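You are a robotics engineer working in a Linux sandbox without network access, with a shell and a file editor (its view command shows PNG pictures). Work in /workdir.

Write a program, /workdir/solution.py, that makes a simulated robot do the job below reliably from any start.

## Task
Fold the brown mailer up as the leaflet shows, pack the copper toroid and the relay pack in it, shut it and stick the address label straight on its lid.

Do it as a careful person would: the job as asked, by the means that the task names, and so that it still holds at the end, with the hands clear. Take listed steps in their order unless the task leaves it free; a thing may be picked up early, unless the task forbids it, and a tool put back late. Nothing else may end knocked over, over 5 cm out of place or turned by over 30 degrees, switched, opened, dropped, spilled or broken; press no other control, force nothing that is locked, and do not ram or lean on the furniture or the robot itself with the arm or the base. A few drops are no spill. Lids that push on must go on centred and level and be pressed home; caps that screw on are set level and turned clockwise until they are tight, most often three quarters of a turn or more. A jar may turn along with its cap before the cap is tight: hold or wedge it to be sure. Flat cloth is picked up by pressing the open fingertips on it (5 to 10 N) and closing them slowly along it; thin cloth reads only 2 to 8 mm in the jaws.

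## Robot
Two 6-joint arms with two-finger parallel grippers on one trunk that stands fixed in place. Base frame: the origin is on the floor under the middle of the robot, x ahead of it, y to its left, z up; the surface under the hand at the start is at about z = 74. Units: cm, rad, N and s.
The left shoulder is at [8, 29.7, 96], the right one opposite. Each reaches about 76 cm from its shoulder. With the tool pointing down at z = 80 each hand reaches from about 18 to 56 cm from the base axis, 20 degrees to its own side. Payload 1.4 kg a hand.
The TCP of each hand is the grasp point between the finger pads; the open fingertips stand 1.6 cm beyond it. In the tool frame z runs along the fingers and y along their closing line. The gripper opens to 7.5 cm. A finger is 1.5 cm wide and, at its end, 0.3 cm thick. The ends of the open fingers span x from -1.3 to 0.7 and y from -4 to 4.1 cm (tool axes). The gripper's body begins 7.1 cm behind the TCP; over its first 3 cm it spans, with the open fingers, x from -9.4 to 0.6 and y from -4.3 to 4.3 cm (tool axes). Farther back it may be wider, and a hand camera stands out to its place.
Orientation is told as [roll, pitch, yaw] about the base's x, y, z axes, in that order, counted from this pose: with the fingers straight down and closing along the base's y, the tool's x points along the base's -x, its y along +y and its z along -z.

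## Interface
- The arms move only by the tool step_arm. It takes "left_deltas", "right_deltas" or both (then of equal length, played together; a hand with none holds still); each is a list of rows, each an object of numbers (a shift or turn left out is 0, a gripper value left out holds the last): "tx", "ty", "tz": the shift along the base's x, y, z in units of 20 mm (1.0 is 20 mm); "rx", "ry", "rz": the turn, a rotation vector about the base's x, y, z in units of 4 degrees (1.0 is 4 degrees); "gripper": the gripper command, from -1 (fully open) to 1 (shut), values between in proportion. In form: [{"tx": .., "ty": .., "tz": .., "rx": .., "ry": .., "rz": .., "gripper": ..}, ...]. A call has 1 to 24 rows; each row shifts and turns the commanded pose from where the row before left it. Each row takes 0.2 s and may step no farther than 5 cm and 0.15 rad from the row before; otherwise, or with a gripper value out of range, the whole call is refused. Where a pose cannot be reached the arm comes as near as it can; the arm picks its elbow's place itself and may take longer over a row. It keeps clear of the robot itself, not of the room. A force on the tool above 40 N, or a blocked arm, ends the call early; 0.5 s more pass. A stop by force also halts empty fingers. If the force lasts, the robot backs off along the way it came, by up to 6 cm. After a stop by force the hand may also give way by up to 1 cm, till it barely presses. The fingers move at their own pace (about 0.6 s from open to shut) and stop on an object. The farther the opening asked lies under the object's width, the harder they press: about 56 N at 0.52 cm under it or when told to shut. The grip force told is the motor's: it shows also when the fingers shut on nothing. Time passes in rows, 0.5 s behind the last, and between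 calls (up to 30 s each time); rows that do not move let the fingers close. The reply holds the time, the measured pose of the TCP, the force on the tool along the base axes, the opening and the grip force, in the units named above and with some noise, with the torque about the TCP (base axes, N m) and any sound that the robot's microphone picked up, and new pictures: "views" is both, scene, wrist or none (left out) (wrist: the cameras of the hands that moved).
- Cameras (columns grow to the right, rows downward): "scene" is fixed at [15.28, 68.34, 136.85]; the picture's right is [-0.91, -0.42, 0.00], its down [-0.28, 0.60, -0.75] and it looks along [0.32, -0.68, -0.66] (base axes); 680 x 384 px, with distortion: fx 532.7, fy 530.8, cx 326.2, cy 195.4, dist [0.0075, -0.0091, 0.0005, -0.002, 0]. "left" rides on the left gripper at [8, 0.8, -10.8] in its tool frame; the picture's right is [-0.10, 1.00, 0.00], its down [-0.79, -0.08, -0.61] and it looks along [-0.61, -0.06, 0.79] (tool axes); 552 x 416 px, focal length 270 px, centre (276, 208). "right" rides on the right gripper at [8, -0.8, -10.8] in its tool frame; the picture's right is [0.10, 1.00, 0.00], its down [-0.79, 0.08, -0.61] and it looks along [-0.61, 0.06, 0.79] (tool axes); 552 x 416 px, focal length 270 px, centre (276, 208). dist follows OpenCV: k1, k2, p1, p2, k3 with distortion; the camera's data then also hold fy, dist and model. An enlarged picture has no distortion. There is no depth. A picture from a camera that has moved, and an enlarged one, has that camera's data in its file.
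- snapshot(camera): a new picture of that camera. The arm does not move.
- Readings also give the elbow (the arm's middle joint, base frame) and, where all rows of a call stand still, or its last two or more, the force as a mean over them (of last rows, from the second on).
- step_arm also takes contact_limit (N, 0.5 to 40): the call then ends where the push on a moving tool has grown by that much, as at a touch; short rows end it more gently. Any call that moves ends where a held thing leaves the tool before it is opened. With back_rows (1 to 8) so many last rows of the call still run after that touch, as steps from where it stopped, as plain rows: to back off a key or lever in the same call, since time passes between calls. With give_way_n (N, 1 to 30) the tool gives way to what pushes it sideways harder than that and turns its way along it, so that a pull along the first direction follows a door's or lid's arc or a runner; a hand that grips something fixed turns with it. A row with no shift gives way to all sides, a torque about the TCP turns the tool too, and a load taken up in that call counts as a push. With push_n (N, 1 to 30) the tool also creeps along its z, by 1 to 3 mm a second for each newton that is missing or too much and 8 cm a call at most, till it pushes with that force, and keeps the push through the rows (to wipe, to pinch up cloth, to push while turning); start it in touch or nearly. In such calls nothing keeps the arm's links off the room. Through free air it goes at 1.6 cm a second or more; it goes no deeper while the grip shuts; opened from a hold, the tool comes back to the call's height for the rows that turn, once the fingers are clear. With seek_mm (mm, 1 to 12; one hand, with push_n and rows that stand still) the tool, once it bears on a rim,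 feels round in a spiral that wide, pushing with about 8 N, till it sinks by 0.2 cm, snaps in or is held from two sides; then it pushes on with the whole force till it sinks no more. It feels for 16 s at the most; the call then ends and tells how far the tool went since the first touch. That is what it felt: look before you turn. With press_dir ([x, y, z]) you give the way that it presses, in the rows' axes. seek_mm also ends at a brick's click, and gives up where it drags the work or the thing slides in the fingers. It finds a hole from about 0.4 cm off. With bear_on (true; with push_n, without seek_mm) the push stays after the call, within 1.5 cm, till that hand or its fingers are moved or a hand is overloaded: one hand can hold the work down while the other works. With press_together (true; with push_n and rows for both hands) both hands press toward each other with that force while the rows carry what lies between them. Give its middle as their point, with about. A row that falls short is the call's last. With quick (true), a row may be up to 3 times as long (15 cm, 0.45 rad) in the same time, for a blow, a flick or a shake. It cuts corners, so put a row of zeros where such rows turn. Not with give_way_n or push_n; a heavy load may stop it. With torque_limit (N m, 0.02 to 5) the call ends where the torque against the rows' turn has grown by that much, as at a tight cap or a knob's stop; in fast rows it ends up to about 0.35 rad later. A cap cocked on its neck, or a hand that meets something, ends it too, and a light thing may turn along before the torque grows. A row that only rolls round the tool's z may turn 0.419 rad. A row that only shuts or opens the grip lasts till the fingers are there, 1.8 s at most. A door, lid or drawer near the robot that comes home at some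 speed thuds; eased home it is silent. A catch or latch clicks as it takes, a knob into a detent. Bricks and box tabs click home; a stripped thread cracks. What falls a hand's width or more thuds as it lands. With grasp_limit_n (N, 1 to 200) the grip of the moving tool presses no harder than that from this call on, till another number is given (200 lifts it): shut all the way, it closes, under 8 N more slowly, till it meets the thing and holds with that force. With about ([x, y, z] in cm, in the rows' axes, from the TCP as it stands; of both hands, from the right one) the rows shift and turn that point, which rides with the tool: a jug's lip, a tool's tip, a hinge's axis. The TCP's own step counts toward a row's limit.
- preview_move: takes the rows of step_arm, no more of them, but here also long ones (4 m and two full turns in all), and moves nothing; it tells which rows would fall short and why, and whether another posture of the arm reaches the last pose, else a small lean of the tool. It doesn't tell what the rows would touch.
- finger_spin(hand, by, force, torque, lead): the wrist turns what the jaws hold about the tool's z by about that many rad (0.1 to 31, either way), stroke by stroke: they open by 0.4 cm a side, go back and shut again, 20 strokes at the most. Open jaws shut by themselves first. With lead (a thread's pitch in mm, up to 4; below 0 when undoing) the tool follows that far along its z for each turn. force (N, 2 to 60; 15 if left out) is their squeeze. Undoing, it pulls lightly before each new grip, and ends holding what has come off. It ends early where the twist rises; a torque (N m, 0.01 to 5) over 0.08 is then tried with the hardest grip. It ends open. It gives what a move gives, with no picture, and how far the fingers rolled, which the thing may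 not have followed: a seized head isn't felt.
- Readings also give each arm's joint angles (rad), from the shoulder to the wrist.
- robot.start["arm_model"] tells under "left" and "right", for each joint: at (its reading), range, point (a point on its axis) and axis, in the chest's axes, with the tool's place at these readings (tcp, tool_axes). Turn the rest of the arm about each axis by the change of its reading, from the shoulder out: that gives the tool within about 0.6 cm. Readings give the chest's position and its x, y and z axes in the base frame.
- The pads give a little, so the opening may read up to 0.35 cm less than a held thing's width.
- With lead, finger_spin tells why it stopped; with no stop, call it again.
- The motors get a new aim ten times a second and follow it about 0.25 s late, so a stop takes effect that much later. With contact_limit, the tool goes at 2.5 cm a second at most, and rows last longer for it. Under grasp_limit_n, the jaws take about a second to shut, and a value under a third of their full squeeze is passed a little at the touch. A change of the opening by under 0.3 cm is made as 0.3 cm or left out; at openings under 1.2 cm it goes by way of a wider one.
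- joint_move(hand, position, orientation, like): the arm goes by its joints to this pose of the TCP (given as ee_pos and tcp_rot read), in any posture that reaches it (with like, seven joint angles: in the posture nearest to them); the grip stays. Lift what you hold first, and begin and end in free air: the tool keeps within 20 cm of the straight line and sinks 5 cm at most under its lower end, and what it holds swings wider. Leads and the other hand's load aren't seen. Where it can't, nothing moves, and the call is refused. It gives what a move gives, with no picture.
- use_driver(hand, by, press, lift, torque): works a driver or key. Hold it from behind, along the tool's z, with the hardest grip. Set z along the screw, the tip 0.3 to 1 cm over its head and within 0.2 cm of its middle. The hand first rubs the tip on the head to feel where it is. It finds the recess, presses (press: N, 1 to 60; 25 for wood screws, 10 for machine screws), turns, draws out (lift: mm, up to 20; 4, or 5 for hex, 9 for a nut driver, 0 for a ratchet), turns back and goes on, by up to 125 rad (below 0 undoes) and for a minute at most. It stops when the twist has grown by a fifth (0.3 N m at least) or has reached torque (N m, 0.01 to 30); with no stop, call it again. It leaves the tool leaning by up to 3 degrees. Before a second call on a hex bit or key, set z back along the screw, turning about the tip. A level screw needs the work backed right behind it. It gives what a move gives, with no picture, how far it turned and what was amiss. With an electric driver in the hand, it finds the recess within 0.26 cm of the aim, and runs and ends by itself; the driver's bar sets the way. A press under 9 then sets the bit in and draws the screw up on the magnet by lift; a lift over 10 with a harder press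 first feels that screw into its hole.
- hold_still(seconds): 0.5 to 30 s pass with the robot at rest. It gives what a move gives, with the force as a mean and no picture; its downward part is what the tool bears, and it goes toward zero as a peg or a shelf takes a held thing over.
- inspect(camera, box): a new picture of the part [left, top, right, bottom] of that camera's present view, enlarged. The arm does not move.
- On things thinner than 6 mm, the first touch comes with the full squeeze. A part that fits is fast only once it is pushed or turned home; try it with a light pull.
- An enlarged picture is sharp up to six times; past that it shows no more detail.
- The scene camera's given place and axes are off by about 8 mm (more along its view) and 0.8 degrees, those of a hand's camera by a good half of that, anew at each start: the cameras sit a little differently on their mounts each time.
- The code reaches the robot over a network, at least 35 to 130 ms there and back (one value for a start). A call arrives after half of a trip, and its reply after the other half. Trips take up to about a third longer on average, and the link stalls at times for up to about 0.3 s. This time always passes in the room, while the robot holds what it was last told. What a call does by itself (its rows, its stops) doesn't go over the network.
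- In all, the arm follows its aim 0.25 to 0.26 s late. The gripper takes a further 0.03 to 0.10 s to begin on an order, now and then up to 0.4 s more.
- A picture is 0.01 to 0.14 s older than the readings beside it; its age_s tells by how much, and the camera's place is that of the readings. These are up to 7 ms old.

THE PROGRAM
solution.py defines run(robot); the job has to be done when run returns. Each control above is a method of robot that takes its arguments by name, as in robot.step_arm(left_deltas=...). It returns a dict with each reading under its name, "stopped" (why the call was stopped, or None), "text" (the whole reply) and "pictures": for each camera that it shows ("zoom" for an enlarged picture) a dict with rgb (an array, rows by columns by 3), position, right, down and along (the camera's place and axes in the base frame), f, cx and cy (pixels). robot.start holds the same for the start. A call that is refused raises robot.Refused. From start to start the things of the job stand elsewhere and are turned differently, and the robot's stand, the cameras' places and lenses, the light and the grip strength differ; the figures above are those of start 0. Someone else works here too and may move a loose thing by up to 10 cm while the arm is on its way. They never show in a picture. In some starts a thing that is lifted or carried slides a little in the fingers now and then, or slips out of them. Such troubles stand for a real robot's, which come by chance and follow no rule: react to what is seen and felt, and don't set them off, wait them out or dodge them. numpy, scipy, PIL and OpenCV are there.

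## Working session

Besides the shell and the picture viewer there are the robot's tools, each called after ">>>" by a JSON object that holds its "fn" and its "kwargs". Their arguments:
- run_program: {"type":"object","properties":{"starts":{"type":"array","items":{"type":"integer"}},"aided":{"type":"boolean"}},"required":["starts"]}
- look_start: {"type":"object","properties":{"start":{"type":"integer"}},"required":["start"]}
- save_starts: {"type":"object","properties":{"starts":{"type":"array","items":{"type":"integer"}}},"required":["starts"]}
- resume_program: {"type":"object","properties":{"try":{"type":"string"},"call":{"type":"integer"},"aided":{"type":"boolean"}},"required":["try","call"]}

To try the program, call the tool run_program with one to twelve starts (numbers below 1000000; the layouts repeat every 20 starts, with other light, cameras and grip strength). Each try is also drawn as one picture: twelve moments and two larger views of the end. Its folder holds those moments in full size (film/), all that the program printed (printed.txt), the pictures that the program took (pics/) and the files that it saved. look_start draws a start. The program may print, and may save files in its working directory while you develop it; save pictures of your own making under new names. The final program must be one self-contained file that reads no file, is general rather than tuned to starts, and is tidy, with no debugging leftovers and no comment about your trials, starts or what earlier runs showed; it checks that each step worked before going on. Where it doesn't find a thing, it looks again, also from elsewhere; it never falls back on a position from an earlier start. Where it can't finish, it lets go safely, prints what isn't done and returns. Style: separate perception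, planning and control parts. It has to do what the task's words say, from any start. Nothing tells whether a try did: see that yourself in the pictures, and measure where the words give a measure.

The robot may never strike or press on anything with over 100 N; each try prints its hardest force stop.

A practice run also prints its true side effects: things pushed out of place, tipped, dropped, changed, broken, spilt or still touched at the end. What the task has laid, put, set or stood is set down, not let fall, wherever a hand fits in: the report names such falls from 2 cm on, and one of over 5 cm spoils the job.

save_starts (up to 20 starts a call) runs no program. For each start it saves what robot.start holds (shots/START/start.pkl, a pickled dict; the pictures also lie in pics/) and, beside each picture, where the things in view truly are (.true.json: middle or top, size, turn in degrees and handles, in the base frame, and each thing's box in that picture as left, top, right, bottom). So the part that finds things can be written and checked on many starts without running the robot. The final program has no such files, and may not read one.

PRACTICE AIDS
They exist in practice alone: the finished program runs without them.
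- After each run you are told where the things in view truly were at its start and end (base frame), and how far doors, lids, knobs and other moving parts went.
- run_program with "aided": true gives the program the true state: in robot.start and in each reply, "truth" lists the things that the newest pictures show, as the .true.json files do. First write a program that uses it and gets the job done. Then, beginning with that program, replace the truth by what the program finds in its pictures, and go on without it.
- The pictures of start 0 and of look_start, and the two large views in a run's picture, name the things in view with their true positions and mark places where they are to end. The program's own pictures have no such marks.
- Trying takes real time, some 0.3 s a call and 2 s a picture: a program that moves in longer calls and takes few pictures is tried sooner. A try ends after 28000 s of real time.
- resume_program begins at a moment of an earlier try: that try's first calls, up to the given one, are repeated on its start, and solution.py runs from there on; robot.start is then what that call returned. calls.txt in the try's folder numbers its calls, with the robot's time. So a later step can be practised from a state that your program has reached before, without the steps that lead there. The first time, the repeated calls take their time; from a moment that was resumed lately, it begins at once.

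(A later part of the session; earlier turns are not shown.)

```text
truly, parts that move: brown mailer right wall top turns from 90 (shut) to 0 (open) degrees: -0 at the start, -0.2 to 93.3 on the way, 82.1 at the end; brown mailer right outer wall turns from 90 (shut) to 0 (open) degrees: -0 at the start, -0.1 to 90.5 on the way, 89.5 at the end; brown mailer right inner wall turns from 90 (shut) to 0 (open) degrees: 0 at the start, 0 to 109.8 on the way, 97.1 at the end; brown mailer right back ear turns from 90 (shut) to 0 (open) degrees: 0 at the start, -14.2 to 162.1 on the way, 89.4 at the end; brown mailer right front ear turns from 90 (shut) to 0 (open) degrees: -0 at the start, -2.4 to 153.8 on the way, 89.4 at the end; brown mailer right lid wing turns from 90 (shut) to 0 (open) degrees: 0 at the start, -0.1 to 145.8 on the way, 87.2 at the end; brown mailer back wall turns from 90 (shut) to 0 (open) degrees: -0 at the start, -0 to 143 on the way, 91 at the end; brown mailer front wall turns from 90 (shut) to 0 (open) degrees: -0 at the start, -0 to 135.6 on the way, 89.8 at the end

start 124: the program ran to its end; ended at 1742 s after 896 calls; force stops 0; side effects: none; picture: runs/135_start124/film.png
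truly, at the start (base frame, cm): brown mailer middle [28.0, 1.7, 74.1], turned -69.0 degrees; copper toroid middle [41.0, 26.6, 74.8], turned -108.0 degrees; brown mailer inside top [28.4, 1.8, 74.3], turned -69.0 degrees; relay pack middle [39.5, 42.8, 74.8], turned -5.0 degrees; address label middle [45.9, -28.7, 81.6], turned -71.0 degrees; brown mailer right outer wall middle [32.2, -9.2, 74.1], turned to -0.0 degrees (shut 90.0, open 0.0); brown mailer right wall top middle [33.3, -12.1, 74.1], turned to -0.0 degrees (shut 90.0, open 0.0); brown mailer right inner wall middle [34.4, -15.0, 74.1], turned to -0.0 degrees (shut 90.0, open 0.0); brown mailer right front ear middle [25.0, -10.7, 74.1], turned to -0.0 degrees (shut 90.0, open 0.0); brown mailer right back ear middle [38.5, -5.5, 74.1], turned to 0.0 degrees (shut 90.0, open 0.0); brown mailer left lid wing middle [38.0, 15.9, 74.1], turned to 0.0 degrees (shut 90.0, open 0.0); brown mailer left back ear middle [30.9, 14.0, 74.1], turned to 0.0 degrees (shut 90.0, open 0.0); brown mailer left inner wall middle [21.5, 18.3, 74.1], turned to -0.0 degrees (shut 90.0, open 0.0); brown mailer left wall top middle [22.6, 15.4, 74.1], turned to -0.0 degrees (shut 90.0, open 0.0); brown mailer front wall middle [21.2, -1.0, 74.1], turned to 0.0 degrees (shut 90.0, open 0.0); brown mailer back wall middle [34.9, 4.3, 74.1], turned to -0.0 degrees (shut 90.0, open 0.0)
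truly, at the end (base frame, cm): brown mailer middle [33.1, 2.3, 74.1], turned -113.0 degrees; copper toroid middle [33.6, -1.7, 75.1], turned 141.0 degrees; brown mailer inside top [33.4, 2.1, 74.3], turned -113.0 degrees; relay pack middle [35.6, 4.2, 75.1], turned -109.0 degrees; address label middle [45.9, -28.6, 81.5], turned -72.0 degrees; brown mailer left lid wing middle [38.9, 8.8, 84.2], turned to 72.4 degrees (shut 90.0, open 0.0); label feeder middle [51.4, -26.8, 77.7], turned -72.0 degrees; brown mailer left wall top middle [36.3, 10.2, 79.8], turned to 82.2 degrees (shut 90.0, open 0.0); brown mailer left front ear middle [33.9, 11.2, 76.8], turned to 89.4 degrees (shut 90.0, open 0.0); brown mailer left outer wall middle [36.5, 10.5, 77.0], turned to 89.5 degrees (shut 90.0, open 0.0); brown mailer left inner wall middle [36.2, 9.8, 77.1], turned to 97.0 degrees (shut 90.0, open 0.0); brown mailer right lid wing middle [32.7, -6.0, 84.2], turned to 87.9 degrees (shut 90.0, open 0.0); brown mailer tuck flap middle [35.8, 1.1, 90.0], turned to 56.1 degrees (shut 90.0, open 0.0); brown mailer right wall top middle [29.8, -5.6, 79.8], turned to 77.3 degrees (shut 90.0, open 0.0); brown mailer right outer wall middle [29.7, -5.9, 77.0], turned to 89.6 degrees (shut 90.0, open 0.0); brown mailer lid middle [37.5, 0.4, 84.1], turned to -1.2 degrees (shut 90.0, open 0.0)
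truly, parts that move: brown mailer right outer wall turns from 90 (shut) to 0 (open) degrees: -0 at the start, -0.1 to 90.4 on the way, 89.6 at the end; brown mailer right wall top turns from 90 (shut) to 0 (open) degrees: -0 at the start, -0.2 to 90.3 on the way, 77.3 at the end; brown mailer right inner wall turns from 90 (shut) to 0 (open) degrees: -0 at the start, -0.1 to 110.2 on the way, 101.8 at the end; brown mailer right front ear turns from 90 (shut) to 0 (open) degrees: -0 at the start, -1.7 to 157.4 on the way, 89.4 at the end; brown mailer right back ear turns from 90 (shut) to 0 (open) degrees: 0 at the start, -0.7 to 160.7 on the way, 89.4 at the end; brown mailer left lid wing turns from 90 (shut) to 0 (open) degrees: 0 at the start, -1.2 to 149.8 on the way, 72.4 at the end; brown mailer left back ear turns from 90 (shut) to 0 (open) degrees: 0 at the start, -12.9 to 154.2 on the way, 89.4 at the end; brown mailer left inner wall turns from 90 (shut) to 0 (open) degrees: -0 at the start, -1.5 to 108 on the way, 97 at the end

start 125: the program ran to its end; ended at 1156 s after 586 calls; force stops 0; side effects: none; picture: runs/135_start125/film.png
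truly, at the start (base frame, cm): brown mailer middle [42.9, 6.6, 74.1], turned -85.0 degrees; copper toroid middle [46.2, 35.8, 74.8], turned 150.0 degrees; brown mailer inside top [43.3, 6.7, 74.3], turned -85.0 degrees; relay pack middle [58.9, 34.9, 74.8], turned 101.0 degrees; address label middle [47.5, -33.1, 81.6], turned -98.0 degrees; brown mailer left wall top middle [41.5, 21.3, 74.1], turned to -0.0 degrees (shut 90.0, open 0.0); brown mailer left inner wall middle [41.2, 24.4, 74.1], turned to -0.0 degrees (shut 90.0, open 0.0); brown mailer left front ear middle [34.8, 16.3, 74.1], turned to -0.0 degrees (shut 90.0, open 0.0); brown mailer left outer wall middle [41.8, 18.2, 74.1], turned to -0.0 degrees (shut 90.0, open 0.0); brown mailer right front ear middle [36.8, -4.5, 74.1], turned to -0.0 degrees (shut 90.0, open 0.0); brown mailer left back ear middle [49.1, 17.7, 74.1], turned to 0.0 degrees (shut 90.0, open 0.0); brown mailer front wall middle [35.6, 5.9, 74.1], turned to 0.0 degrees (shut 90.0, open 0.0); brown mailer right outer wall middle [44.0, -5.0, 74.1], turned to -0.0 degrees (shut 90.0, open 0.0); brown mailer right wall top middle [44.3, -8.1, 74.1], turned to -0.0 degrees (shut 90.0, open 0.0); brown mailer right inner wall middle [44.6, -11.1, 74.1], turned to -0.0 degrees (shut 90.0, open 0.0); brown mailer back wall middle [50.3, 7.3, 74.1], turned to -0.0 degrees (shut 90.0, open 0.0)
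truly, at the end (base frame, cm): brown mailer middle [32.0, 7.9, 74.1], turned -132.0 degrees; address label middle [24.7, -7.0, 81.5], turned -103.0 degrees; brown mailer left wall top middle [37.8, 14.2, 79.8], turned to 82.9 degrees (shut 90.0, open 0.0); brown mailer left front ear middle [35.8, 16.0, 76.8], turned to 89.4 degrees (shut 90.0, open 0.0); brown mailer left outer wall middle [38.0, 14.5, 77.0], turned to 89.5 degrees (shut 90.0, open 0.0); brown mailer left inner wall middle [37.5, 14.0, 77.1], turned to 96.3 degrees (shut 90.0, open 0.0); brown mailer left lid wing middle [37.3, 13.5, 77.6], turned to 91.1 degrees (shut 90.0, open 0.0); brown mailer front wall middle [28.6, 11.0, 76.9], turned to 89.3 degrees (shut 90.0, open 0.0); brown mailer tuck flap middle [28.9, 10.8, 76.9], turned to 88.1 degrees (shut 90.0, open 0.0); brown mailer lid middle [32.1, 7.9, 79.6], turned to 91.4 degrees (shut 90.0, open 0.0); label feeder middle [30.3, -8.3, 77.7], turned -103.0 degrees; brown mailer back wall middle [35.3, 4.9, 77.0], turned to 91.2 degrees (shut 90.0, open 0.0); brown mailer right wall top middle [26.3, 1.7, 79.8], turned to 82.9 degrees (shut 90.0, open 0.0); brown mailer right inner wall middle [26.5, 1.9, 77.1], turned to 96.3 degrees (shut 90.0, open 0.0); brown mailer right outer wall middle [26.1, 1.4, 77.0], turned to 89.5 degrees (shut 90.0, open 0.0)
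truly, parts that move: brown mailer left wall top turns from 90 (shut) to 0 (open) degrees: -0 at the start, -0 to 98.5 on the way, 82.9 at the end; brown mailer left inner wall turns from 90 (shut) to 0 (open) degrees: -0 at the start, -0 to 109.4 on the way, 96.3 at the end; brown mailer left front ear turns from 90 (shut) to 0 (open) degrees: -0 at the start, -0.5 to 157.3 on the way, 89.4 at the end; brown mailer left outer wall turns from 90 (shut) to 0 (open) degrees: -0 at the start, -0.1 to 90.4 on the way, 89.5 at the end; brown mailer right front ear turns from 90 (shut) to 0 (open) degrees: -0 at the start, -0 to 153 on the way, 89.4 at the end; brown mailer left back ear turns from 90 (shut) to 0 (open) degrees: 0 at the start, -14.9 to 154.3 on the way, 89.4 at the end; brown mailer front wall turns from 90 (shut) to 0 (open) degrees: 0 at the start, 0 to 132.8 on the way, 89.3 at the end; brown mailer right outer wall turns from 90 (shut) to 0 (open) degrees: -0 at the start, -0 to 90.4 on the way, 89.5 at the end

start 126: the program ran to its end; ended at 1504 s after 748 calls; force stops 0; side effects: order label is still touched; picture: runs/135_start126/film.png
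truly, at the start (base frame, cm): brown mailer middle [40.5, -18.6, 74.1], turned -122.0 degrees; copper toroid middle [39.6, 15.6, 74.8], turned -147.0 degrees; brown mailer inside top [40.9, -18.8, 74.3], turned -122.0 degrees; relay pack middle [51.1, 12.3, 74.8], turned -7.0 degrees; address label middle [59.3, -41.1, 81.6], turned -88.0 degrees; brown mailer right front ear middle [28.9, -23.6, 74.1], turned to -0.0 degrees (shut 90.0, open 0.0); brown mailer right outer wall middle [34.3, -28.5, 74.1], turned to -0.0 degrees (shut 90.0, open 0.0); brown mailer right wall top middle [32.7, -31.1, 74.1], turned to -0.0 degrees (shut 90.0, open 0.0); brown mailer right inner wall middle [31.1, -33.7, 74.1], turned to -0.0 degrees (shut 90.0, open 0.0); brown mailer front wall middle [34.3, -14.7, 74.1], turned to 0.0 degrees (shut 90.0, open 0.0); brown mailer right back ear middle [41.1, -31.3, 74.1], turned to 0.0 degrees (shut 90.0, open 0.0); brown mailer back wall middle [46.8, -22.5, 74.1], turned to -0.0 degrees (shut 90.0, open 0.0); brown mailer right lid wing middle [47.7, -34.6, 74.1], turned to 0.0 degrees (shut 90.0, open 0.0); brown mailer left front ear middle [40.0, -5.9, 74.1], turned to -0.0 degrees (shut 90.0, open 0.0); brown mailer lid middle [52.9, -26.4, 74.1], turned to -0.0 degrees (shut 90.0, open 0.0); brown mailer left outer wall middle [46.7, -8.7, 74.1], turned to -0.0 degrees (shut 90.0, open 0.0)
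truly, at the end (base frame, cm): address label middle [38.4, -29.5, 91.0], turned 19.0 degrees; brown mailer right wall top middle [40.1, -18.6, 79.8], turned to 78.8 degrees (shut 90.0, open 0.0); brown mailer right front ear middle [37.7, -19.5, 76.8], turned to 89.4 degrees (shut 90.0, open 0.0); brown mailer right outer wall middle [40.2, -18.9, 77.0], turned to 89.6 degrees (shut 90.0, open 0.0); brown mailer right lid wing middle [40.0, -17.8, 77.5], turned to 88.9 degrees (shut 90.0, open 0.0); brown mailer right inner wall middle [40.0, -18.3, 77.2], turned to 100.3 degrees (shut 90.0, open 0.0); brown mailer lid middle [37.2, -10.6, 79.5], turned to 91.5 degrees (shut 90.0, open 0.0); brown mailer front wall middle [32.9, -12.2, 76.9], turned to 89.1 degrees (shut 90.0, open 0.0); brown mailer tuck flap middle [33.2, -12.1, 76.9], turned to 88.0 degrees (shut 90.0, open 0.0); brown mailer back wall middle [41.4, -9.1, 77.0], turned to 91.3 degrees (shut 90.0, open 0.0); brown mailer left wall top middle [34.3, -2.6, 79.8], turned to 87.0 degrees (shut 90.0, open 0.0); brown mailer left lid wing middle [34.7, -3.3, 77.5], turned to 88.9 degrees (shut 90.0, open 0.0); brown mailer left inner wall middle [34.4, -3.0, 77.1], turned to 92.3 degrees (shut 90.0, open 0.0); brown mailer left outer wall middle [34.1, -2.3, 77.0], turned to 89.5 degrees (shut 90.0, open 0.0); label feeder middle [65.0, -40.8, 77.7], turned -88.0 degrees
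truly, parts that move: brown mailer right front ear turns from 90 (shut) to 0 (open) degrees: -0 at the start, -1.1 to 153 on the way, 89.4 at the end; brown mailer right outer wall turns from 90 (shut) to 0 (open) degrees: -0 at the start, -0 to 90.4 on the way, 89.6 at the end; brown mailer right wall top turns from 90 (shut) to 0 (open) degrees: -0 at the start, -0.3 to 91.7 on the way, 78.8 at the end; brown mailer right inner wall turns from 90 (shut) to 0 (open) degrees: -0 at the start, -0 to 109 on the way, 100.3 at the end; brown mailer front wall turns from 90 (shut) to 0 (open) degrees: 0 at the start, 0 to 134.8 on the way, 89.1 at the end; brown mailer right back ear turns from 90 (shut) to 0 (open) degrees: 0 at the start, -0.7 to 163.9 on the way, 89.4 at the end; brown mailer back wall turns from 90 (shut) to 0 (open) degrees: -0 at the start, -0 to 142.1 on the way, 91.3 at the end; brown mailer right lid wing turns from 90 (shut) to 0 (open) degrees: 0 at the start, 0 to 146.6 on the way, 88.9 at the end

start 127: the program ran to its end; ended at 1130 s after 623 calls; force stops 0; side effects: none; picture: runs/135_start127/film.png
truly, at the start (base frame, cm): brown mailer middle [36.9, -14.9, 74.1], turned 33.0 degrees; copper toroid middle [31.6, 25.6, 74.8], turned -70.0 degrees; brown mailer inside top [36.7, -14.6, 74.3], turned 33.0 degrees; relay pack middle [42.2, 24.0, 74.8], turned -156.0 degrees; address label middle [40.9, -35.9, 81.6], turned -113.0 degrees; brown mailer left back ear middle [24.3, -14.6, 74.1], turned to 0.0 degrees (shut 90.0, open 0.0); brown mailer left outer wall middle [27.2, -21.3, 74.1], turned to -0.0 degrees (shut 90.0, open 0.0); brown mailer back wall middle [32.9, -8.8, 74.1], turned to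 -0.0 degrees (shut 90.0, open 0.0); brown mailer tuck flap middle [25.3, 3.0, 74.1], turned to -0.0 degrees (shut 90.0, open 0.0); brown mailer left wall top middle [24.5, -23.0, 74.1], turned to -0.0 degrees (shut 90.0, open 0.0); brown mailer left lid wing middle [20.9, -8.0, 74.1], turned to 0.0 degrees (shut 90.0, open 0.0); brown mailer lid middle [29.0, -2.7, 74.1], turned to -0.0 degrees (shut 90.0, open 0.0); brown mailer left front ear middle [32.1, -26.7, 74.1], turned to -0.0 degrees (shut 90.0, open 0.0); brown mailer left inner wall middle [22.0, -24.6, 74.1], turned to -0.0 degrees (shut 90.0, open 0.0); brown mailer right lid wing middle [37.2, 2.5, 74.1], turned to 0.0 degrees (shut 90.0, open 0.0); brown mailer front wall middle [40.9, -21.1, 74.1], turned to 0.0 degrees (shut 90.0, open 0.0)
truly, at the end (base frame, cm): brown mailer middle [38.0, 5.2, 74.1], turned -89.0 degrees; brown mailer inside top [38.4, 5.2, 74.3], turned -89.0 degrees; address label middle [40.9, -35.9, 81.6], turned -113.0 degrees; brown mailer left lid wing middle [42.7, 15.0, 84.1], turned to -0.4 degrees (shut 90.0, open 0.0); brown mailer left wall top middle [37.9, 13.8, 79.8], turned to 83.2 degrees (shut 90.0, open 0.0); label feeder middle [46.2, -38.1, 77.7], turned -113.0 degrees; brown mailer left outer wall middle [37.9, 14.1, 77.0], turned to 89.5 degrees (shut 90.0, open 0.0); brown mailer left inner wall middle [37.9, 13.4, 77.1], turned to 96.0 degrees (shut 90.0, open 0.0); brown mailer tuck flap middle [43.0, 5.3, 91.0], turned to -0.1 degrees (shut 90.0, open 0.0); brown mailer lid middle [42.8, 5.3, 84.1], turned to -1.0 degrees (shut 90.0, open 0.0); brown mailer front wall middle [33.4, 5.2, 76.9], turned to 89.1 degrees (shut 90.0, open 0.0); brown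 mailer back wall middle [42.6, 5.3, 77.0], turned to 89.2 degrees (shut 90.0, open 0.0); brown mailer right lid wing middle [42.9, -4.4, 84.1], turned to -1.3 degrees (shut 90.0, open 0.0); brown mailer right wall top middle [38.1, -3.3, 79.8], turned to 79.3 degrees (shut 90.0, open 0.0); brown mailer right outer wall middle [38.1, -3.6, 77.0], turned to 89.6 degrees (shut 90.0, open 0.0); brown mailer right inner wall middle [38.1, -2.9, 77.2], turned to 99.8 degrees (shut 90.0, open 0.0)
truly, parts that move: brown mailer left back ear turns from 90 (shut) to 0 (open) degrees: 0 at the start, -12.1 to 157.8 on the way, 89.3 at the end; brown mailer left outer wall turns from 90 (shut) to 0 (open) degrees: -0 at the start, -0.1 to 90.4 on the way, 89.5 at the end; brown mailer back wall turns from 90 (shut) to 0 (open) degrees: -0 at the start, -0.1 to 142 on the way, 89.2 at the end; brown mailer tuck flap turns from 90 (shut) to 0 (open) degrees: -0 at the start, -0.1 to 1.1 on the way, -0.1 at the end; brown mailer left wall top turns from 90 (shut) to 0 (open) degrees: -0 at the start, -0.1 to 98.7 on the way, 83.2 at the end; brown mailer left lid wing turns from 90 (shut) to 0 (open) degrees: 0 at the start, -0.4 to 0.7 on the way, -0.4 at the end; brown mailer lid turns from 90 (shut) to 0 (open) degrees: -0 at the start, -1 to 12.6 on the way, -1 at the end; brown mailer left front ear turns from 90 (shut) to 0 (open) degrees: -0 at the start, -1.3 to 156.2 on the way, 89.4 at the end

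start 131: the program ran to its end; ended at 1271 s after 672 calls; force stops 1, the hardest at 40 N; side effects: none; picture: runs/135_start131/film.png
truly, at the start (base frame, cm): brown mailer middle [21.6, 0.2, 74.1], turned -94.0 degrees; copper toroid middle [52.8, 14.5, 74.8], turned -104.0 degrees; brown mailer inside top [22.0, 0.2, 74.3], turned -94.0 degrees; relay pack middle [43.4, 32.5, 74.8], turned -103.0 degrees; address label middle [43.9, -39.9, 81.6], turned -58.0 degrees; brown mailer left lid wing middle [36.8, 8.7, 74.1], turned to 0.0 degrees (shut 90.0, open 0.0); brown mailer left back ear middle [29.6, 10.0, 74.1], turned to 0.0 degrees (shut 90.0, open 0.0); brown mailer right lid wing middle [35.4, -10.6, 74.1], turned to 0.0 degrees (shut 90.0, open 0.0); brown mailer right back ear middle [28.0, -10.8, 74.1], turned to 0.0 degrees (shut 90.0, open 0.0); brown mailer left inner wall middle [23.0, 18.0, 74.1], turned to -0.0 degrees (shut 90.0, open 0.0); brown mailer left wall top middle [22.8, 14.9, 74.1], turned to -0.0 degrees (shut 90.0, open 0.0); brown mailer left outer wall middle [22.5, 11.8, 74.1], turned to -0.0 degrees (shut 90.0, open 0.0); brown mailer right outer wall middle [20.7, -11.4, 74.1], turned to -0.0 degrees (shut 90.0, open 0.0); brown mailer right wall top middle [20.5, -14.6, 74.1], turned to -0.0 degrees (shut 90.0, open 0.0); brown mailer lid middle [36.1, -0.9, 74.1], turned to -0.0 degrees (shut 90.0, open 0.0); brown mailer back wall middle [29.0, -0.4, 74.1], turned to -0.0 degrees (shut 90.0, open 0.0)
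truly, at the end (base frame, cm): brown mailer middle [32.7, 6.0, 74.1], turned -111.0 degrees; copper toroid middle [33.1, 1.7, 75.1], turned -126.0 degrees; brown mailer inside top [33.1, 5.9, 74.3], turned -111.0 degrees; relay pack middle [34.9, 8.3, 75.1], turned 70.0 degrees; address label middle [43.9, -39.9, 81.6], turned -58.0 degrees; brown mailer left lid wing middle [38.4, 12.8, 84.2], turned to 72.1 degrees (shut 90.0, open 0.0); label feeder middle [48.8, -36.9, 77.7], turned -58.0 degrees; brown mailer left wall top middle [35.8, 14.0, 79.8], turned to 83.7 degrees (shut 90.0, open 0.0); brown mailer left front ear middle [33.3, 14.9, 76.8], turned to 89.4 degrees (shut 90.0, open 0.0); brown mailer left outer wall middle [35.9, 14.3, 77.0], turned to 89.5 degrees (shut 90.0, open 0.0); brown mailer left inner wall middle [35.7, 13.6, 77.1], turned to 95.5 degrees (shut 90.0, open 0.0); brown mailer tuck flap middle [35.5, 5.0, 89.9], turned to 57.2 degrees (shut 90.0, open 0.0); brown mailer lid middle [37.2, 4.3, 84.1], turned to -1.3 degrees (shut 90.0, open 0.0); brown mailer front wall middle [28.4, 7.7, 76.9], turned to 89.2 degrees (shut 90.0, open 0.0); brown mailer right lid wing middle [32.6, -2.2, 84.2], turned to 88.4 degrees (shut 90.0, open 0.0); brown mailer back wall middle [37.0, 4.4, 77.0], turned to 89.0 degrees (shut 90.0, open 0.0)
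truly, parts that move: brown mailer left lid wing turns from 90 (shut) to 0 (open) degrees: 0 at the start, -1 to 149 on the way, 72.1 at the end; brown mailer left back ear turns from 90 (shut) to 0 (open) degrees: 0 at the start, -7.5 to 157.1 on the way, 89.3 at the end; brown mailer right lid wing turns from 90 (shut) to 0 (open) degrees: 0 at the start, -1.3 to 148.2 on the way, 88.4 at the end; brown mailer right back ear turns from 90 (shut) to 0 (open) degrees: 0 at the start, -19.4 to 156.2 on the way, 89.4 at the end; brown mailer left inner wall turns from 90 (shut) to 0 (open) degrees: -0 at the start, -0 to 110.6 on the way, 95.5 at the end; brown mailer left wall top turns from 90 (shut) to 0 (open) degrees: -0 at the start, -0.3 to 98.8 on the way, 83.7 at the end; brown mailer left outer wall turns from 90 (shut) to 0 (open) degrees: -0 at the start, -0.1 to 90.4 on the way, 89.5 at the end; brown mailer right outer wall turns from 90 (shut) to 0 (open) degrees: -0 at the start, -0.1 to 90.4 on the way, 89.6 at the end

start 133: the program ran to its end; ended at 1531 s after 761 calls; force stops 0; side effects: none; picture: runs/135_start133/film.png
truly, at the start (base frame, cm): brown mailer middle [27.1, -6.3, 74.1], turned -87.0 degrees; copper toroid middle [36.2, 21.5, 74.8], turned -39.0 degrees; brown mailer inside top [27.5, -6.3, 74.3], turned -87.0 degrees; relay pack middle [49.9, 8.3, 74.8], turned 79.0 degrees; address label middle [43.1, -32.5, 81.6], turned -77.0 degrees; brown mailer right back ear middle [34.8, -16.5, 74.1], turned to 0.0 degrees (shut 90.0, open 0.0); brown mailer right inner wall middle [27.9, -24.2, 74.1], turned to -0.0 degrees (shut 90.0, open 0.0); brown mailer right wall top middle [27.8, -21.1,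 74.1], turned to -0.0 degrees (shut 90.0, open 0.0); brown mailer right outer wall middle [27.6, -18.0, 74.1], turned to -0.0 degrees (shut 90.0, open 0.0); brown mailer right lid wing middle [42.0, -15.4, 74.1], turned to 0.0 degrees (shut 90.0, open 0.0); label feeder middle [48.6, -31.2, 77.7], turned -77.0 degrees; brown mailer left wall top middle [26.4, 8.4, 74.1], turned to -0.0 degrees (shut 90.0, open 0.0); brown mailer left outer wall middle [26.6, 5.3, 74.1], turned to -0.0 degrees (shut 90.0, open 0.0); brown mailer right front ear middle [20.4, -17.1, 74.1], turned to -0.0 degrees (shut 90.0, open 0.0); brown mailer left inner wall middle [26.3, 11.5, 74.1], turned to -0.0 degrees (shut 90.0, open 0.0); brown mailer back wall middle [34.5, -6.0, 74.1], turned to -0.0 degrees (shut 90.0, open 0.0)
truly, at the end (base frame, cm): brown mailer middle [32.3, 9.2, 74.1], turned -90.0 degrees; address label middle [33.1, -2.1, 81.5], turned -143.0 degrees; brown mailer left wall top middle [32.3, 17.7, 79.8], turned to 78.7 degrees (shut 90.0, open 0.0); brown mailer left lid wing middle [32.3, 16.8, 78.0], turned to 90.3 degrees (shut 90.0, open 0.0); brown mailer left outer wall middle [32.3, 18.0, 77.0], turned to 89.6 degrees (shut 90.0, open 0.0); brown mailer left inner wall middle [32.3, 17.3, 77.2], turned to 100.4 degrees (shut 90.0, open 0.0); brown mailer lid middle [32.4, 9.2, 80.0], turned to 85.1 degrees (shut 90.0, open 0.0); brown mailer back wall middle [36.8, 9.2, 77.0], turned to 91.1 degrees (shut 90.0, open 0.0); brown mailer tuck flap middle [28.0, 9.2, 77.9], turned to 94.2 degrees (shut 90.0, open 0.0); brown mailer front wall middle [27.7, 9.2, 76.9], turned to 89.3 degrees (shut 90.0, open 0.0); label feeder middle [36.5, -6.7, 77.7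], turned -143.0 degrees; brown mailer right wall top middle [32.3, 0.6, 79.8], turned to 82.9 degrees (shut 90.0, open 0.0); brown mailer right inner wall middle [32.3, 1.0, 77.1], turned to 96.4 degrees (shut 90.0, open 0.0); brown mailer right outer wall middle [32.3, 0.3, 77.0], turned to 89.5 degrees (shut 90.0, open 0.0)
truly, parts that move: brown mailer right back ear turns from 90 (shut) to 0 (open) degrees: 0 at the start, -0.6 to 161.3 on the way, 89.4 at the end; brown mailer right inner wall turns from 90 (shut) to 0 (open) degrees: -0 at the start, -0 to 109.5 on the way, 96.4 at the end; brown mailer right wall top turns from 90 (shut) to 0 (open) degrees: -0 at the start, -0.2 to 98.7 on the way, 82.9 at the end; brown mailer right outer wall turns from 90 (shut) to 0 (open) degrees: -0 at the start, -0 to 90.5 on the way, 89.5 at the end; brown mailer right lid wing turns from 90 (shut) to 0 (open) degrees: 0 at the start, -0.6 to 149.4 on the way, 89.1 at the end; brown mailer left wall top turns from 90 (shut) to 0 (open) degrees: -0 at the start, -0.1 to 89.9 on the way, 78.7 at the end; brown mailer left outer wall turns from 90 (shut) to 0 (open) degrees: -0 at the start, -0.1 to 90.4 on the way, 89.6 at the end; brown mailer right front ear turns from 90 (shut) to 0 (open) degrees: -0 at the start, -3.1 to 154.9 on the way, 89.4 at the end

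start 154: the program ran to its end; ended at 1568 s after 867 calls; force stops 0; side effects: none; picture: runs/135_start154/film.png
truly, at the start (base frame, cm): brown mailer middle [38.2, 2.4, 74.1], turned -85.0 degrees; copper toroid middle [48.5, 26.3, 74.8], turned 20.0 degrees; brown mailer inside top [38.6, 2.4, 74.3], turned -85.0 degrees; relay pack middle [32.5, 27.2, 74.8], turned -124.0 degrees; address label middle [57.9, -29.0, 81.6], turned -109.0 degrees; brown mailer left wall top middle [36.9, 17.1, 74.1], turned to -0.0 degrees (shut 90.0, open 0.0); brown mailer left outer wall middle [37.2, 14.0, 74.1], turned to -0.0 degrees (shut 90.0, open 0.0); brown mailer left inner wall middle [36.7, 20.1, 74.1], turned to -0.0 degrees (shut 90.0, open 0.0); brown mailer left front ear middle [30.2, 12.1, 74.1], turned to -0.0 degrees (shut 90.0, open 0.0); brown mailer left back ear middle [44.5, 13.4, 74.1], turned to 0.0 degrees (shut 90.0, open 0.0); brown mailer right front ear middle [32.0, -8.7, 74.1], turned to -0.0 degrees (shut 90.0, open 0.0); brown mailer front wall middle [31.0, 1.7, 74.1], turned to 0.0 degrees (shut 90.0, open 0.0); brown mailer right wall top middle [39.5, -12.4, 74.1], turned to -0.0 degrees (shut 90.0, open 0.0); brown mailer right outer wall middle [39.3, -9.2, 74.1], turned to -0.0 degrees (shut 90.0, open 0.0); brown mailer right inner wall middle [39.8, -15.4, 74.1], turned to -0.0 degrees (shut 90.0, open 0.0); brown mailer left lid wing middle [51.8, 13.3, 74.1], turned to 0.0 degrees (shut 90.0, open 0.0)
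truly, at the end (base frame, cm): brown mailer middle [35.4, -0.1, 74.1], turned -91.0 degrees; copper toroid middle [36.4, -4.1, 75.1], turned -85.0 degrees; brown mailer inside top [35.8, -0.1, 74.3], turned -91.0 degrees; relay pack middle [36.7, 3.8, 75.1], turned 103.0 degrees; address label middle [57.9, -29.0, 81.6], turned -109.0 degrees; brown mailer right lid wing middle [39.2, -8.0, 83.8], turned to 86.7 degrees (shut 90.0, open 0.0); brown mailer left lid wing middle [39.5, 7.8, 83.8], turned to 84.1 degrees (shut 90.0, open 0.0); brown mailer right wall top middle [35.2, -8.6, 79.8], turned to 80.4 degrees (shut 90.0, open 0.0); brown mailer left wall top middle [35.5, 8.5, 79.8], turned to 85.0 degrees (shut 90.0, open 0.0); brown mailer right outer wall middle [35.2, -8.9, 77.0], turned to 89.5 degrees (shut 90.0, open 0.0); brown mailer right back ear middle [38.6, -8.6, 77.2], turned to 89.2 degrees (shut 90.0, open 0.0); brown mailer right inner wall middle [35.2, -8.2, 77.1], turned to 98.8 degrees (shut 90.0, open 0.0); brown mailer left back ear middle [38.9, 8.4, 77.2], turned to 89.3 degrees (shut 90.0, open 0.0); brown mailer left outer wall middle [35.5, 8.8, 77.0], turned to 89.4 degrees (shut 90.0, open 0.0); brown mailer left inner wall middle [35.5, 8.1, 77.1], turned to 94.3 degrees (shut 90.0, open 0.0); brown mailer tuck flap middle [38.7, -0.1, 88.1], turned to 93.5 degrees (shut 90.0, open 0.0)
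truly, parts that move: brown mailer left wall top turns from 90 (shut) to 0 (open) degrees: -0 at the start, -0.1 to 96.1 on the way, 85 at the end; brown mailer left outer wall turns from 90 (shut) to 0 (open) degrees: -0 at the start, -0.1 to 90.5 on the way, 89.4 at the end; brown mailer left inner wall turns from 90 (shut) to 0 (open) degrees: -0 at the start, -0 to 110.4 on the way, 94.3 at the end; brown mailer left front ear turns from 90 (shut) to 0 (open) degrees: -0 at the start, -2.8 to 153.1 on the way, 89.3 at the end; brown mailer left back ear turns from 90 (shut) to 0 (open) degrees: 0 at the start, -7 to 157 on the way, 89.3 at the end; brown mailer right front ear turns from 90 (shut) to 0 (open) degrees: -0 at the start, -2.8 to 154.7 on the way, 89.4 at the end; brown mailer front wall turns from 90 (shut) to 0 (open) degrees: 0 at the start, 0 to 135.9 on the way, 89.5 at the end; brown mailer right wall top turns from 90 (shut) to 0 (open) degrees: -0 at the start, -0.1 to 95.3 on the way, 80.4 at the end

start 135: the program ran to its end; ended at 1086 s after 569 calls; force stops 0; side effects: none; picture: runs/135_start135/film.png
truly, at the start (base frame, cm): brown mailer middle [34.5, -11.0, 74.1], turned -91.0 degrees; copper toroid middle [55.3, 6.2, 74.8], turned -60.0 degrees; brown mailer inside top [34.9, -11.0, 74.3], turned -91.0 degrees; relay pack middle [46.5, 23.6, 74.8], turned 26.0 degrees; brown mailer right outer wall middle [34.3, -22.6, 74.1], turned to -0.0 degrees (shut 90.0, open 0.0); brown mailer right wall top middle [34.2, -25.8, 74.1], turned to -0.0 degrees (shut 90.0, open 0.0); brown mailer right front ear middle [27.1, -21.3, 74.1], turned to -0.0 degrees (shut 90.0, open 0.0); brown mailer right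 inner wall middle [34.2, -28.8, 74.1], turned to -0.0 degrees (shut 90.0, open 0.0); brown mailer right back ear middle [41.5, -21.5, 74.1], turned to 0.0 degrees (shut 90.0, open 0.0); brown mailer front wall middle [27.1, -10.9, 74.1], turned to 0.0 degrees (shut 90.0, open 0.0); brown mailer back wall middle [41.8, -11.1, 74.1], turned to -0.0 degrees (shut 90.0, open 0.0); brown mailer right lid wing middle [48.8, -20.9, 74.1], turned to 0.0 degrees (shut 90.0, open 0.0); brown mailer lid middle [49.0, -11.2, 74.1], turned to -0.0 degrees (shut 90.0, open 0.0); brown mailer left front ear middle [27.4, -0.4, 74.1], turned to -0.0 degrees (shut 90.0, open 0.0); brown mailer left outer wall middle [34.6, 0.7, 74.1], turned to -0.0 degrees (shut 90.0, open 0.0); brown mailer left back ear middle [41.8, -0.7, 74.1], turned to 0.0 degrees (shut 90.0, open 0.0)
truly, at the end (base frame, cm): brown mailer middle [33.5, 0.6, 74.1], turned -86.0 degrees; copper toroid middle [35.7, -3.2, 75.1], turned -113.0 degrees; brown mailer inside top [33.9, 0.6, 74.3], turned -86.0 degrees; relay pack middle [35.3, 4.0, 75.1], turned -84.0 degrees; address label middle [54.0, -36.1, 81.6], turned -58.0 degrees; brown mailer left lid wing middle [34.9, 8.8, 83.8], turned to 79.0 degrees (shut 90.0, open 0.0); brown mailer left wall top middle [32.9, 9.1, 79.8], turned to 86.5 degrees (shut 90.0, open 0.0); brown mailer right lid wing middle [35.9, -7.0, 83.8], turned to 87.3 degrees (shut 90.0, open 0.0); brown mailer left outer wall middle [32.9, 9.4, 77.0], turned to 89.5 degrees (shut 90.0, open 0.0); brown mailer right wall top middle [34.1, -7.9, 79.8], turned to 80.7 degrees (shut 90.0, open 0.0); label feeder middle [58.8, -33.1, 77.7], turned -58.0 degrees; brown mailer tuck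 flap middle [34.4, 0.7, 89.1], turned to 64.9 degrees (shut 90.0, open 0.0); brown mailer right outer wall middle [34.1, -8.2, 77.0], turned to 89.6 degrees (shut 90.0, open 0.0); brown mailer right back ear middle [36.7, -7.7, 76.8], turned to 89.4 degrees (shut 90.0, open 0.0); brown mailer right inner wall middle [34.1, -7.5, 77.1], turned to 98.4 degrees (shut 90.0, open 0.0); brown mailer lid middle [37.4, 0.9, 84.1], turned to 8.5 degrees (shut 90.0, open 0.0)
truly, parts that move: brown mailer right outer wall turns from 90 (shut) to 0 (open) degrees: -0 at the start, -0.1 to 90.5 on the way, 89.6 at the end; brown mailer right wall top turns from 90 (shut) to 0 (open) degrees: -0 at the start, -0 to 91.5 on the way, 80.7 at the end; brown mailer right front ear turns from 90 (shut) to 0 (open) degrees: -0 at the start, -3.5 to 155.7 on the way, 89.4 at the end; brown mailer right inner wall turns from 90 (shut) to 0 (open) degrees: -0 at the start, -0 to 108.5 on the way, 98.4 at the end; brown mailer right back ear turns from 90 (shut) to 0 (open) degrees: 0 at the start, -1.5 to 159.7 on the way, 89.4 at the end; brown mailer front wall turns from 90 (shut) to 0 (open) degrees: 0 at the start, 0 to 136.3 on the way, 90.6 at the end; brown mailer back wall turns from 90 (shut) to 0 (open) degrees: -0 at the start, -0 to 142.3 on the way, 90.1 at the end; brown mailer right lid wing turns from 90 (shut) to 0 (open) degrees: 0 at the start, -1.1 to 146.6 on the way, 87.3 at the end

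start 137: the program ran to its end; ended at 1147 s after 674 calls; force stops 1, the hardest at 40 N; side effects: order right dust is still touched; picture: runs/135_start137/film.png
truly, at the start (base frame, cm): brown mailer middle [32.1, 3.0, 74.1], turned -99.0 degrees; copper toroid middle [60.8, 12.6, 74.8], turned -39.0 degrees; brown mailer inside top [32.5, 3.0, 74.3], turned -99.0 degrees; relay pack middle [38.3, 34.7, 74.8], turned -48.0 degrees; address label middle [38.1, -37.2, 81.6], turned -107.0 degrees; brown mailer right outer wall middle [30.3, -8.5, 74.1], turned to -0.0 degrees (shut 90.0, open 0.0); brown mailer right wall top middle [29.9, -11.6, 74.1], turned to -0.0 degrees (shut 90.0, open 0.0); brown mailer left inner wall middle [34.8, 20.7, 74.1], turned to -0.0 degrees (shut 90.0, open 0.0); brown mailer left wall top middle [34.3, 17.7, 74.1], turned to -0.0 degrees (shut 90.0, open 0.0); brown mailer right inner wall middle [29.4, -14.6, 74.1], turned to -0.0 degrees (shut 90.0, open 0.0); brown mailer left outer wall middle [33.8, 14.6, 74.1], turned to -0.0 degrees (shut 90.0, open 0.0); brown mailer right back ear middle [37.6, -8.4, 74.1], turned to 0.0 degrees (shut 90.0, open 0.0); brown mailer right front ear middle [23.4, -6.2, 74.1], turned to -0.0 degrees (shut 90.0, open 0.0); brown mailer left front ear middle [26.6, 14.4, 74.1], turned to -0.0 degrees (shut 90.0, open 0.0); brown mailer left back ear middle [40.8, 12.3, 74.1], turned to 0.0 degrees (shut 90.0, open 0.0); brown mailer right lid wing middle [45.0, -8.7, 74.1], turned to 0.0 degrees (shut 90.0, open 0.0)
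truly, at the end (base frame, cm): brown mailer middle [43.2, -22.8, 77.8], turned -117.0 degrees; copper toroid middle [40.5, -22.8, 77.5], turned -154.0 degrees; brown mailer inside top [43.4, -22.9, 78.2], turned -117.0 degrees; relay pack middle [43.0, -17.7, 76.7], turned -117.0 degrees; address label middle [38.1, -37.2, 81.5], turned -107.0 degrees; brown mailer right lid wing middle [39.2, -29.3, 90.6], turned to 45.9 degrees (shut 90.0, open 0.0); brown mailer right wall top middle [36.7, -28.3, 83.4], turned to 82.1 degrees (shut 90.0, open 0.0); brown mailer lid middle [44.6, -21.9, 89.4], turned to -38.3 degrees (shut 90.0, open 0.0); brown mailer right outer wall middle [37.9, -29.6, 81.2], turned to 89.5 degrees (shut 90.0, open 0.0); brown mailer right inner wall middle [38.1, -28.9, 81.2], turned to 97.1 degrees (shut 90.0, open 0.0); brown mailer tuck flap middle [45.4, -21.4, 96.1], turned to -0.9 degrees (shut 90.0, open 0.0); brown mailer back wall middle [45.3, -23.2, 82.8], turned to 88.9 degrees (shut 90.0, open 0.0); brown mailer front wall middle [38.4, -20.4, 77.4], turned to 90.3 degrees (shut 90.0, open 0.0); label feeder middle [43.5, -38.9, 77.7], turned -107.0 degrees; brown mailer left lid wing middle [48.9, -13.3, 88.2], turned to -0.7 degrees (shut 90.0, open 0.0); brown mailer left wall top middle [44.3, -13.2, 81.4], turned to 79.5 degrees (shut 90.0, open 0.0)
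truly, parts that move: brown mailer right outer wall turns from 90 (shut) to 0 (open) degrees: -0 at the start, -0.4 to 90.5 on the way, 89.5 at the end; brown mailer right wall top turns from 90 (shut) to 0 (open) degrees: -0 at the start, -0.2 to 96.8 on the way, 82.1 at the end; brown mailer left inner wall turns from 90 (shut) to 0 (open) degrees: -0 at the start, -0 to 110.5 on the way, 99.6 at the end; brown mailer left wall top turns from 90 (shut) to 0 (open) degrees: -0 at the start, -0.2 to 96.5 on the way, 79.5 at the end; brown mailer right inner wall turns from 90 (shut) to 0 (open) degrees: -0 at the start, -0 to 111 on the way, 97.1 at the end; brown mailer left outer wall turns from 90 (shut) to 0 (open) degrees: -0 at the start, -0.1 to 90.4 on the way, 89.6 at the end; brown mailer right back ear turns from 90 (shut) to 0 (open) degrees: 0 at the start, -6.2 to 159.5 on the way, 89.4 at the end; brown mailer right front ear turns from 90 (shut) to 0 (open) degrees: -0 at the start, -0.5 to 154.9 on the way, 89.4 at the end
```

```bash
cd /workdir; python3 su.py 135 | cut -c1-900
```

```text
== 120 t430 real664 cpu176 | calibr@21 | cleari@47 | cleari@71 | cleari@90 | front@94 mv 13 | front@127 23 | front@144 79 | back@157 <<there is no room for the hands>> | back@164 <<there is no room for the hands>> | back@171 <<there is no room for the hands>> | back@178 <<there is no room for the hands>> | back@185 <<there is no room for the hands>> | back@192 <<there is no room for the hands>> | back@199 <<there is no room for the hands>> | back@206 <<there is no room for the hands>> | back@213 <<there is no room for the hands>> | back@220 <<back: it did not work out in several tries>>
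== 121 t1373 real1887 cpu285 | calibr@20 | cleari@44 | cleari@64 | front@68 mv mv | front@122 | front@141 13 | front@158 22 | front@176 78 | back@189 mv | back@239 | rbe@260 90 | lbe@281 84 | lfe@305 89 | rfe@322 87 | back@342 | rroll@358 | rroll@391 | relay@423 | conten@450 | copper@456 <<the copper toroid slipped from the fingers>> | conten@477 | copper@483 | conten@514 | rg@520 87 | lg@542 90 | tuck@564 55 | lid@585 mv <<something is in the hand's way>> 8 | lid@648 mv <<no room to slide the mailer>> 8 | lid@655 mv <<no room to slide the mailer>> 8 | lid@662 mv <<no room to slide the mailer>> 8 | lg@669 <<there is no room for the hands>> 78 | lg@676 <<there is no room for the hands>> 78 | lid@683 mv <<no room to slide the mailer>> 8 | lid@690 <<lid: it did not work out in several tries>>
== 123 t1126 real1483 cpu143 | calibr@16 | cleari@42 | cleari@67 | front@71 mv | front@104 5 | front@121 17 | front@141 79 | back@154 | back@193 mv | rbe@227 90 | lbe@251 89 | lfe@270 89 | rfe@289 87 | back@307 | rroll@326 | rroll@360 | relay@392 | conten@419 | copper@425 | conten@449 | rg@455 87 | lg@475 91 | tuck@500 58 | lid@520 <<something is in the hand's way>> 28 | lid@563 mv <<no room to slide the mailer>> 28 | lid@570 mv <<no room to slide the mailer>> 28 | lid@577 mv <<no room to slide the mailer>> 28 | lid@584 mv <<no room to slide the mailer>> 28 | lid@591 <<lid: it did not work out in several tries>>
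== 124 t1735 real2257 cpu404 | calibr@19 | cleari@47 | cleari@71 | front@75 mv <<a move fell short>> | front@107 mv 10 | front@138 <<a move fell short>> 11 | front@156 20 | front@172 79 | back@185 mv mv <<a move fell short>> | back@214 mv <<a move fell short>> | back@243 | back@281 mv | rbe@314 mv mv mv mv mv mv mv mv mv mv <<there is no room for the hands>> | rbe@457 90 | lbe@479 86 | lfe@498 88 | rfe@519 89 | back@538 | rroll@560 <<the right wall's tab did not click>> | rroll@596 | rroll@630 <<the left wall's tab did not click>> | rroll@663 | relay@695 | conten@722 | copper@728 | conten@756 | rg@762 mv 88 | lg@795 89 | tuck@815 56 | lid@836 mv <<no room to slide the mailer>> | lid@843 mv <<no room to slide the mailer>> | lid@850 mv <<no room to slide the mailer>> | lid@857 mv <<no room to slide the mailer>> | lg@864 <<there is no room for the hands>> 72 | lg@871 <<there is no room for 
== 125 t1148 real1530 cpu145 | calibr@20 | cleari@42 | cleari@62 | front@66 | front@85 8 | front@100 18 | front@118 77 | back@131 mv | back@180 mv | rbe@212 91 | lbe@235 86 | lfe@255 89 | rfe@272 87 | back@291 | rroll@309 | rroll@340 | relay@372 | conten@391 | copper@397 | conten@423 | rg@429 88 | lg@449 91 | tuck@471 59 | lid@491 91 | label@518 <<the mailer is not where it was>> | label@554 <<a place is out of reach>> | label@561 <<a place is out of reach>> | label@568 <<a place is out of reach>> | label@575 <<a place is out of reach>> | label@582 <<label: it did not work out in several tries>>
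== 126 t1497 real1970 cpu285 | calibr@16 | cleari@38 | cleari@64 | cleari@82 | front@86 3 | front@104 5 | front@123 14 | front@143 mv 14 23 | front@176 79 | back@189 mv | back@243 mv | rbe@275 92 | lbe@298 89 | lfe@322 87 | rfe@339 87 | back@360 | rroll@377 | rroll@407 | relay@438 | conten@473 | copper@479 | conten@503 | rg@509 mv 87 | lg@542 90 | tuck@564 57 | lid@586 mv mv <<something is in the hand's way>> 73 | lid@645 91 | label@654 <<the label is not on the lid>> | label@700 <<out of the right arm's reach>> | label@711 <<out of the right arm's reach>> | label@722 <<out of the right arm's reach>> | label@733 <<out of the right arm's reach>> | label@744 <<label: it did not work out in several tries>>
== 127 t1124 real1417 cpu165 | calibr@18 | cleari@42 | cleari@57 | cleari@78 | front@82 mv mv | front@129 3 | front@148 16 | front@166 22 | front@183 <[185] stopped in row 8 (right hand): the arm was blocked; the commanded pos> <<a hand was stopped>> 21 | front@194 79 | back@207 mv | back@261 | rbe@282 88 | lbe@305 88 | lfe@326 88 | rfe@346 88 | back@366 | rroll@385 <<the right wall's tab did not click>> | rroll@421 <<the right wall's tab did not click>> | back@456 | rroll@472 <<the right wall's tab did not click>> | rroll@508 | rroll@542 | relay@576 <<no room to move the relay pack>> | conten@585 | relay@591 <<there is no room for the hands>> | relay@598 <<there is no room for the hands>> | relay@605 <<there is no room for the hands>> | relay@612 <<there is no room for the hands>> | relay@619 <<relay pack: it did not work out in several tries>>
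== 131 t1264 real1759 cpu307 | calibr@21 | cleari@49 | cleari@69 | cleari@90 | front@94 mv mv | front@138 <<a move fell short>> | front@157 mv 3 | front@186 14 | front@205 <[212] stopped in row 2 (right hand): the force on the tool passed its limit> <<a move fell short>> 16 | front@221 81 | back@234 | back@274 | rbe@298 mv -7 87 | lbe@338 88 | lfe@362 87 | rfe@381 87 | back@401 | rroll@418 | rroll@450 | relay@483 | conten@506 | copper@512 | conten@536 | rg@542 88 | lg@562 89 | tuck@583 57 | lid@605 mv <<no room to slide the mailer>> | lid@612 mv <<no room to slide the mailer>> | lid@619 mv <<no room to slide the mailer>> | lid@626 mv <<no room to slide the mailer>> | lid@633 mv <<no room to slide the mailer>> | lg@640 mv <<no room to slide the mailer>> 72 | lg@647 mv <<no room to slide the mailer>> 72 | lg@654 mv <<no room to slide the mailer>> 72 | lg@661 mv <<no room to slide the maile
== 133 t1523 real1853 cpu190 | calibr@26 | cleari@52 | cleari@76 | cleari@98 | front@102 mv | front@133 5 | front@151 17 | front@171 80 | back@184 | back@223 | rbe@244 90 | lbe@268 86 | lfe@291 88 | rfe@312 88 | back@333 | rroll@351 <<the left wall's tab did not click>> | rroll@384 | rroll@417 mv | relay@463 | conten@489 | copper@495 | conten@522 | rg@528 mv 89 | lg@563 90 | tuck@585 60 | lid@607 91 | label@648 <<the fingers did not get the label>> | label@682 <<the mailer is not where it was>> | label@714 <<the fingers did not get the label>> | label@728 <<there is no room for the hands>> | label@748 <<there is no room for the hands>> | label@757 <<label: it did not work out in several tries>>
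== 135 t1079 real1352 cpu137 | calibr@18 | cleari@44 | cleari@61 | cleari@81 | front@85 8 | front@100 18 | front@120 80 | back@133 | back@169 mv | rbe@205 89 | lbe@230 88 | lfe@251 88 | rfe@268 88 | back@286 | rroll@301 | rroll@331 | relay@363 | conten@384 | copper@390 | conten@413 | rg@419 87 | lg@438 91 | tuck@456 57 | lid@475 mv <<something is in the hand's way>> 8 | lid@537 mv <<no room to slide the mailer>> 8 | lid@544 mv <<no room to slide the mailer>> 8 | lid@551 mv <<no room to slide the mailer>> 8 | lid@558 mv <<no room to slide the mailer>> 8 | lid@565 <<lid: it did not work out in several tries>>
== 137 t1137 real1574 cpu199 | calibr@18 | cleari@46 <<the fingers missed the relay pack>> | cleari@63 | cleari@93 | front@97 mv | front@130 <[137] stopped in row 9 (left hand): the force on the tool passed its limit > <<a hand was stopped>> 5 | front@145 14 | front@165 24 | front@185 79 | back@198 | back@240 mv | rbe@278 89 | lbe@307 89 | lfe@332 87 | rfe@353 88 | back@374 | rroll@394 | rroll@428 | relay@462 | conten@490 | copper@496 | conten@524 | rg@530 mv <<a move fell short>> <<the mailer was not found again>> 42/80 | rg@589 mv <<no room to slide the mailer>> 42/80 | rg@596 mv <<no room to slide the mailer>> 43/80 | lg@603 mv <<no room to slide the mailer>> 0/72 | lg@610 mv <<no room to slide the mailer>> 0/72 | lg@617 mv <<no room to slide the mailer>> 0/72 | lg@624 mv <<no room to slide the mailer>> 0/72 | lg@631 mv <<no room to slide the mailer>> 0/72 | label@638 mv <<no room to 
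== 154 t1560 real2004 cpu194 | calibr@16 | cleari@42 | cleari@65 | front@69 | front@88 14 | front@107 23 | front@126 80 | back@139 | back@177 | rbe@199 55 | rbe@229 85 | lbe@251 88 | lfe@273 87 | rfe@292 88 | back@310 mv | back@340 | rroll@359 | rroll@390 | relay@422 | conten@442 | copper@448 | conten@474 | rg@480 87 | lg@499 84 | tuck@519 mv 59 | lid@554 <<the lid did not go down>> 7 | lid@607 mv <<the lid did not go down>> | lid@677 mv 9 <<the lid did not go down>> 14 | lid@739 mv 12 <<the lid did not go down>> 16 | lid@802 mv 14 <[849] stopped in row 2 (right hand): the arm was blocked; the commanded pos> <<a hand was stopped>> 18 | lid@863 <<lid: it did not work out in several tries>>
```

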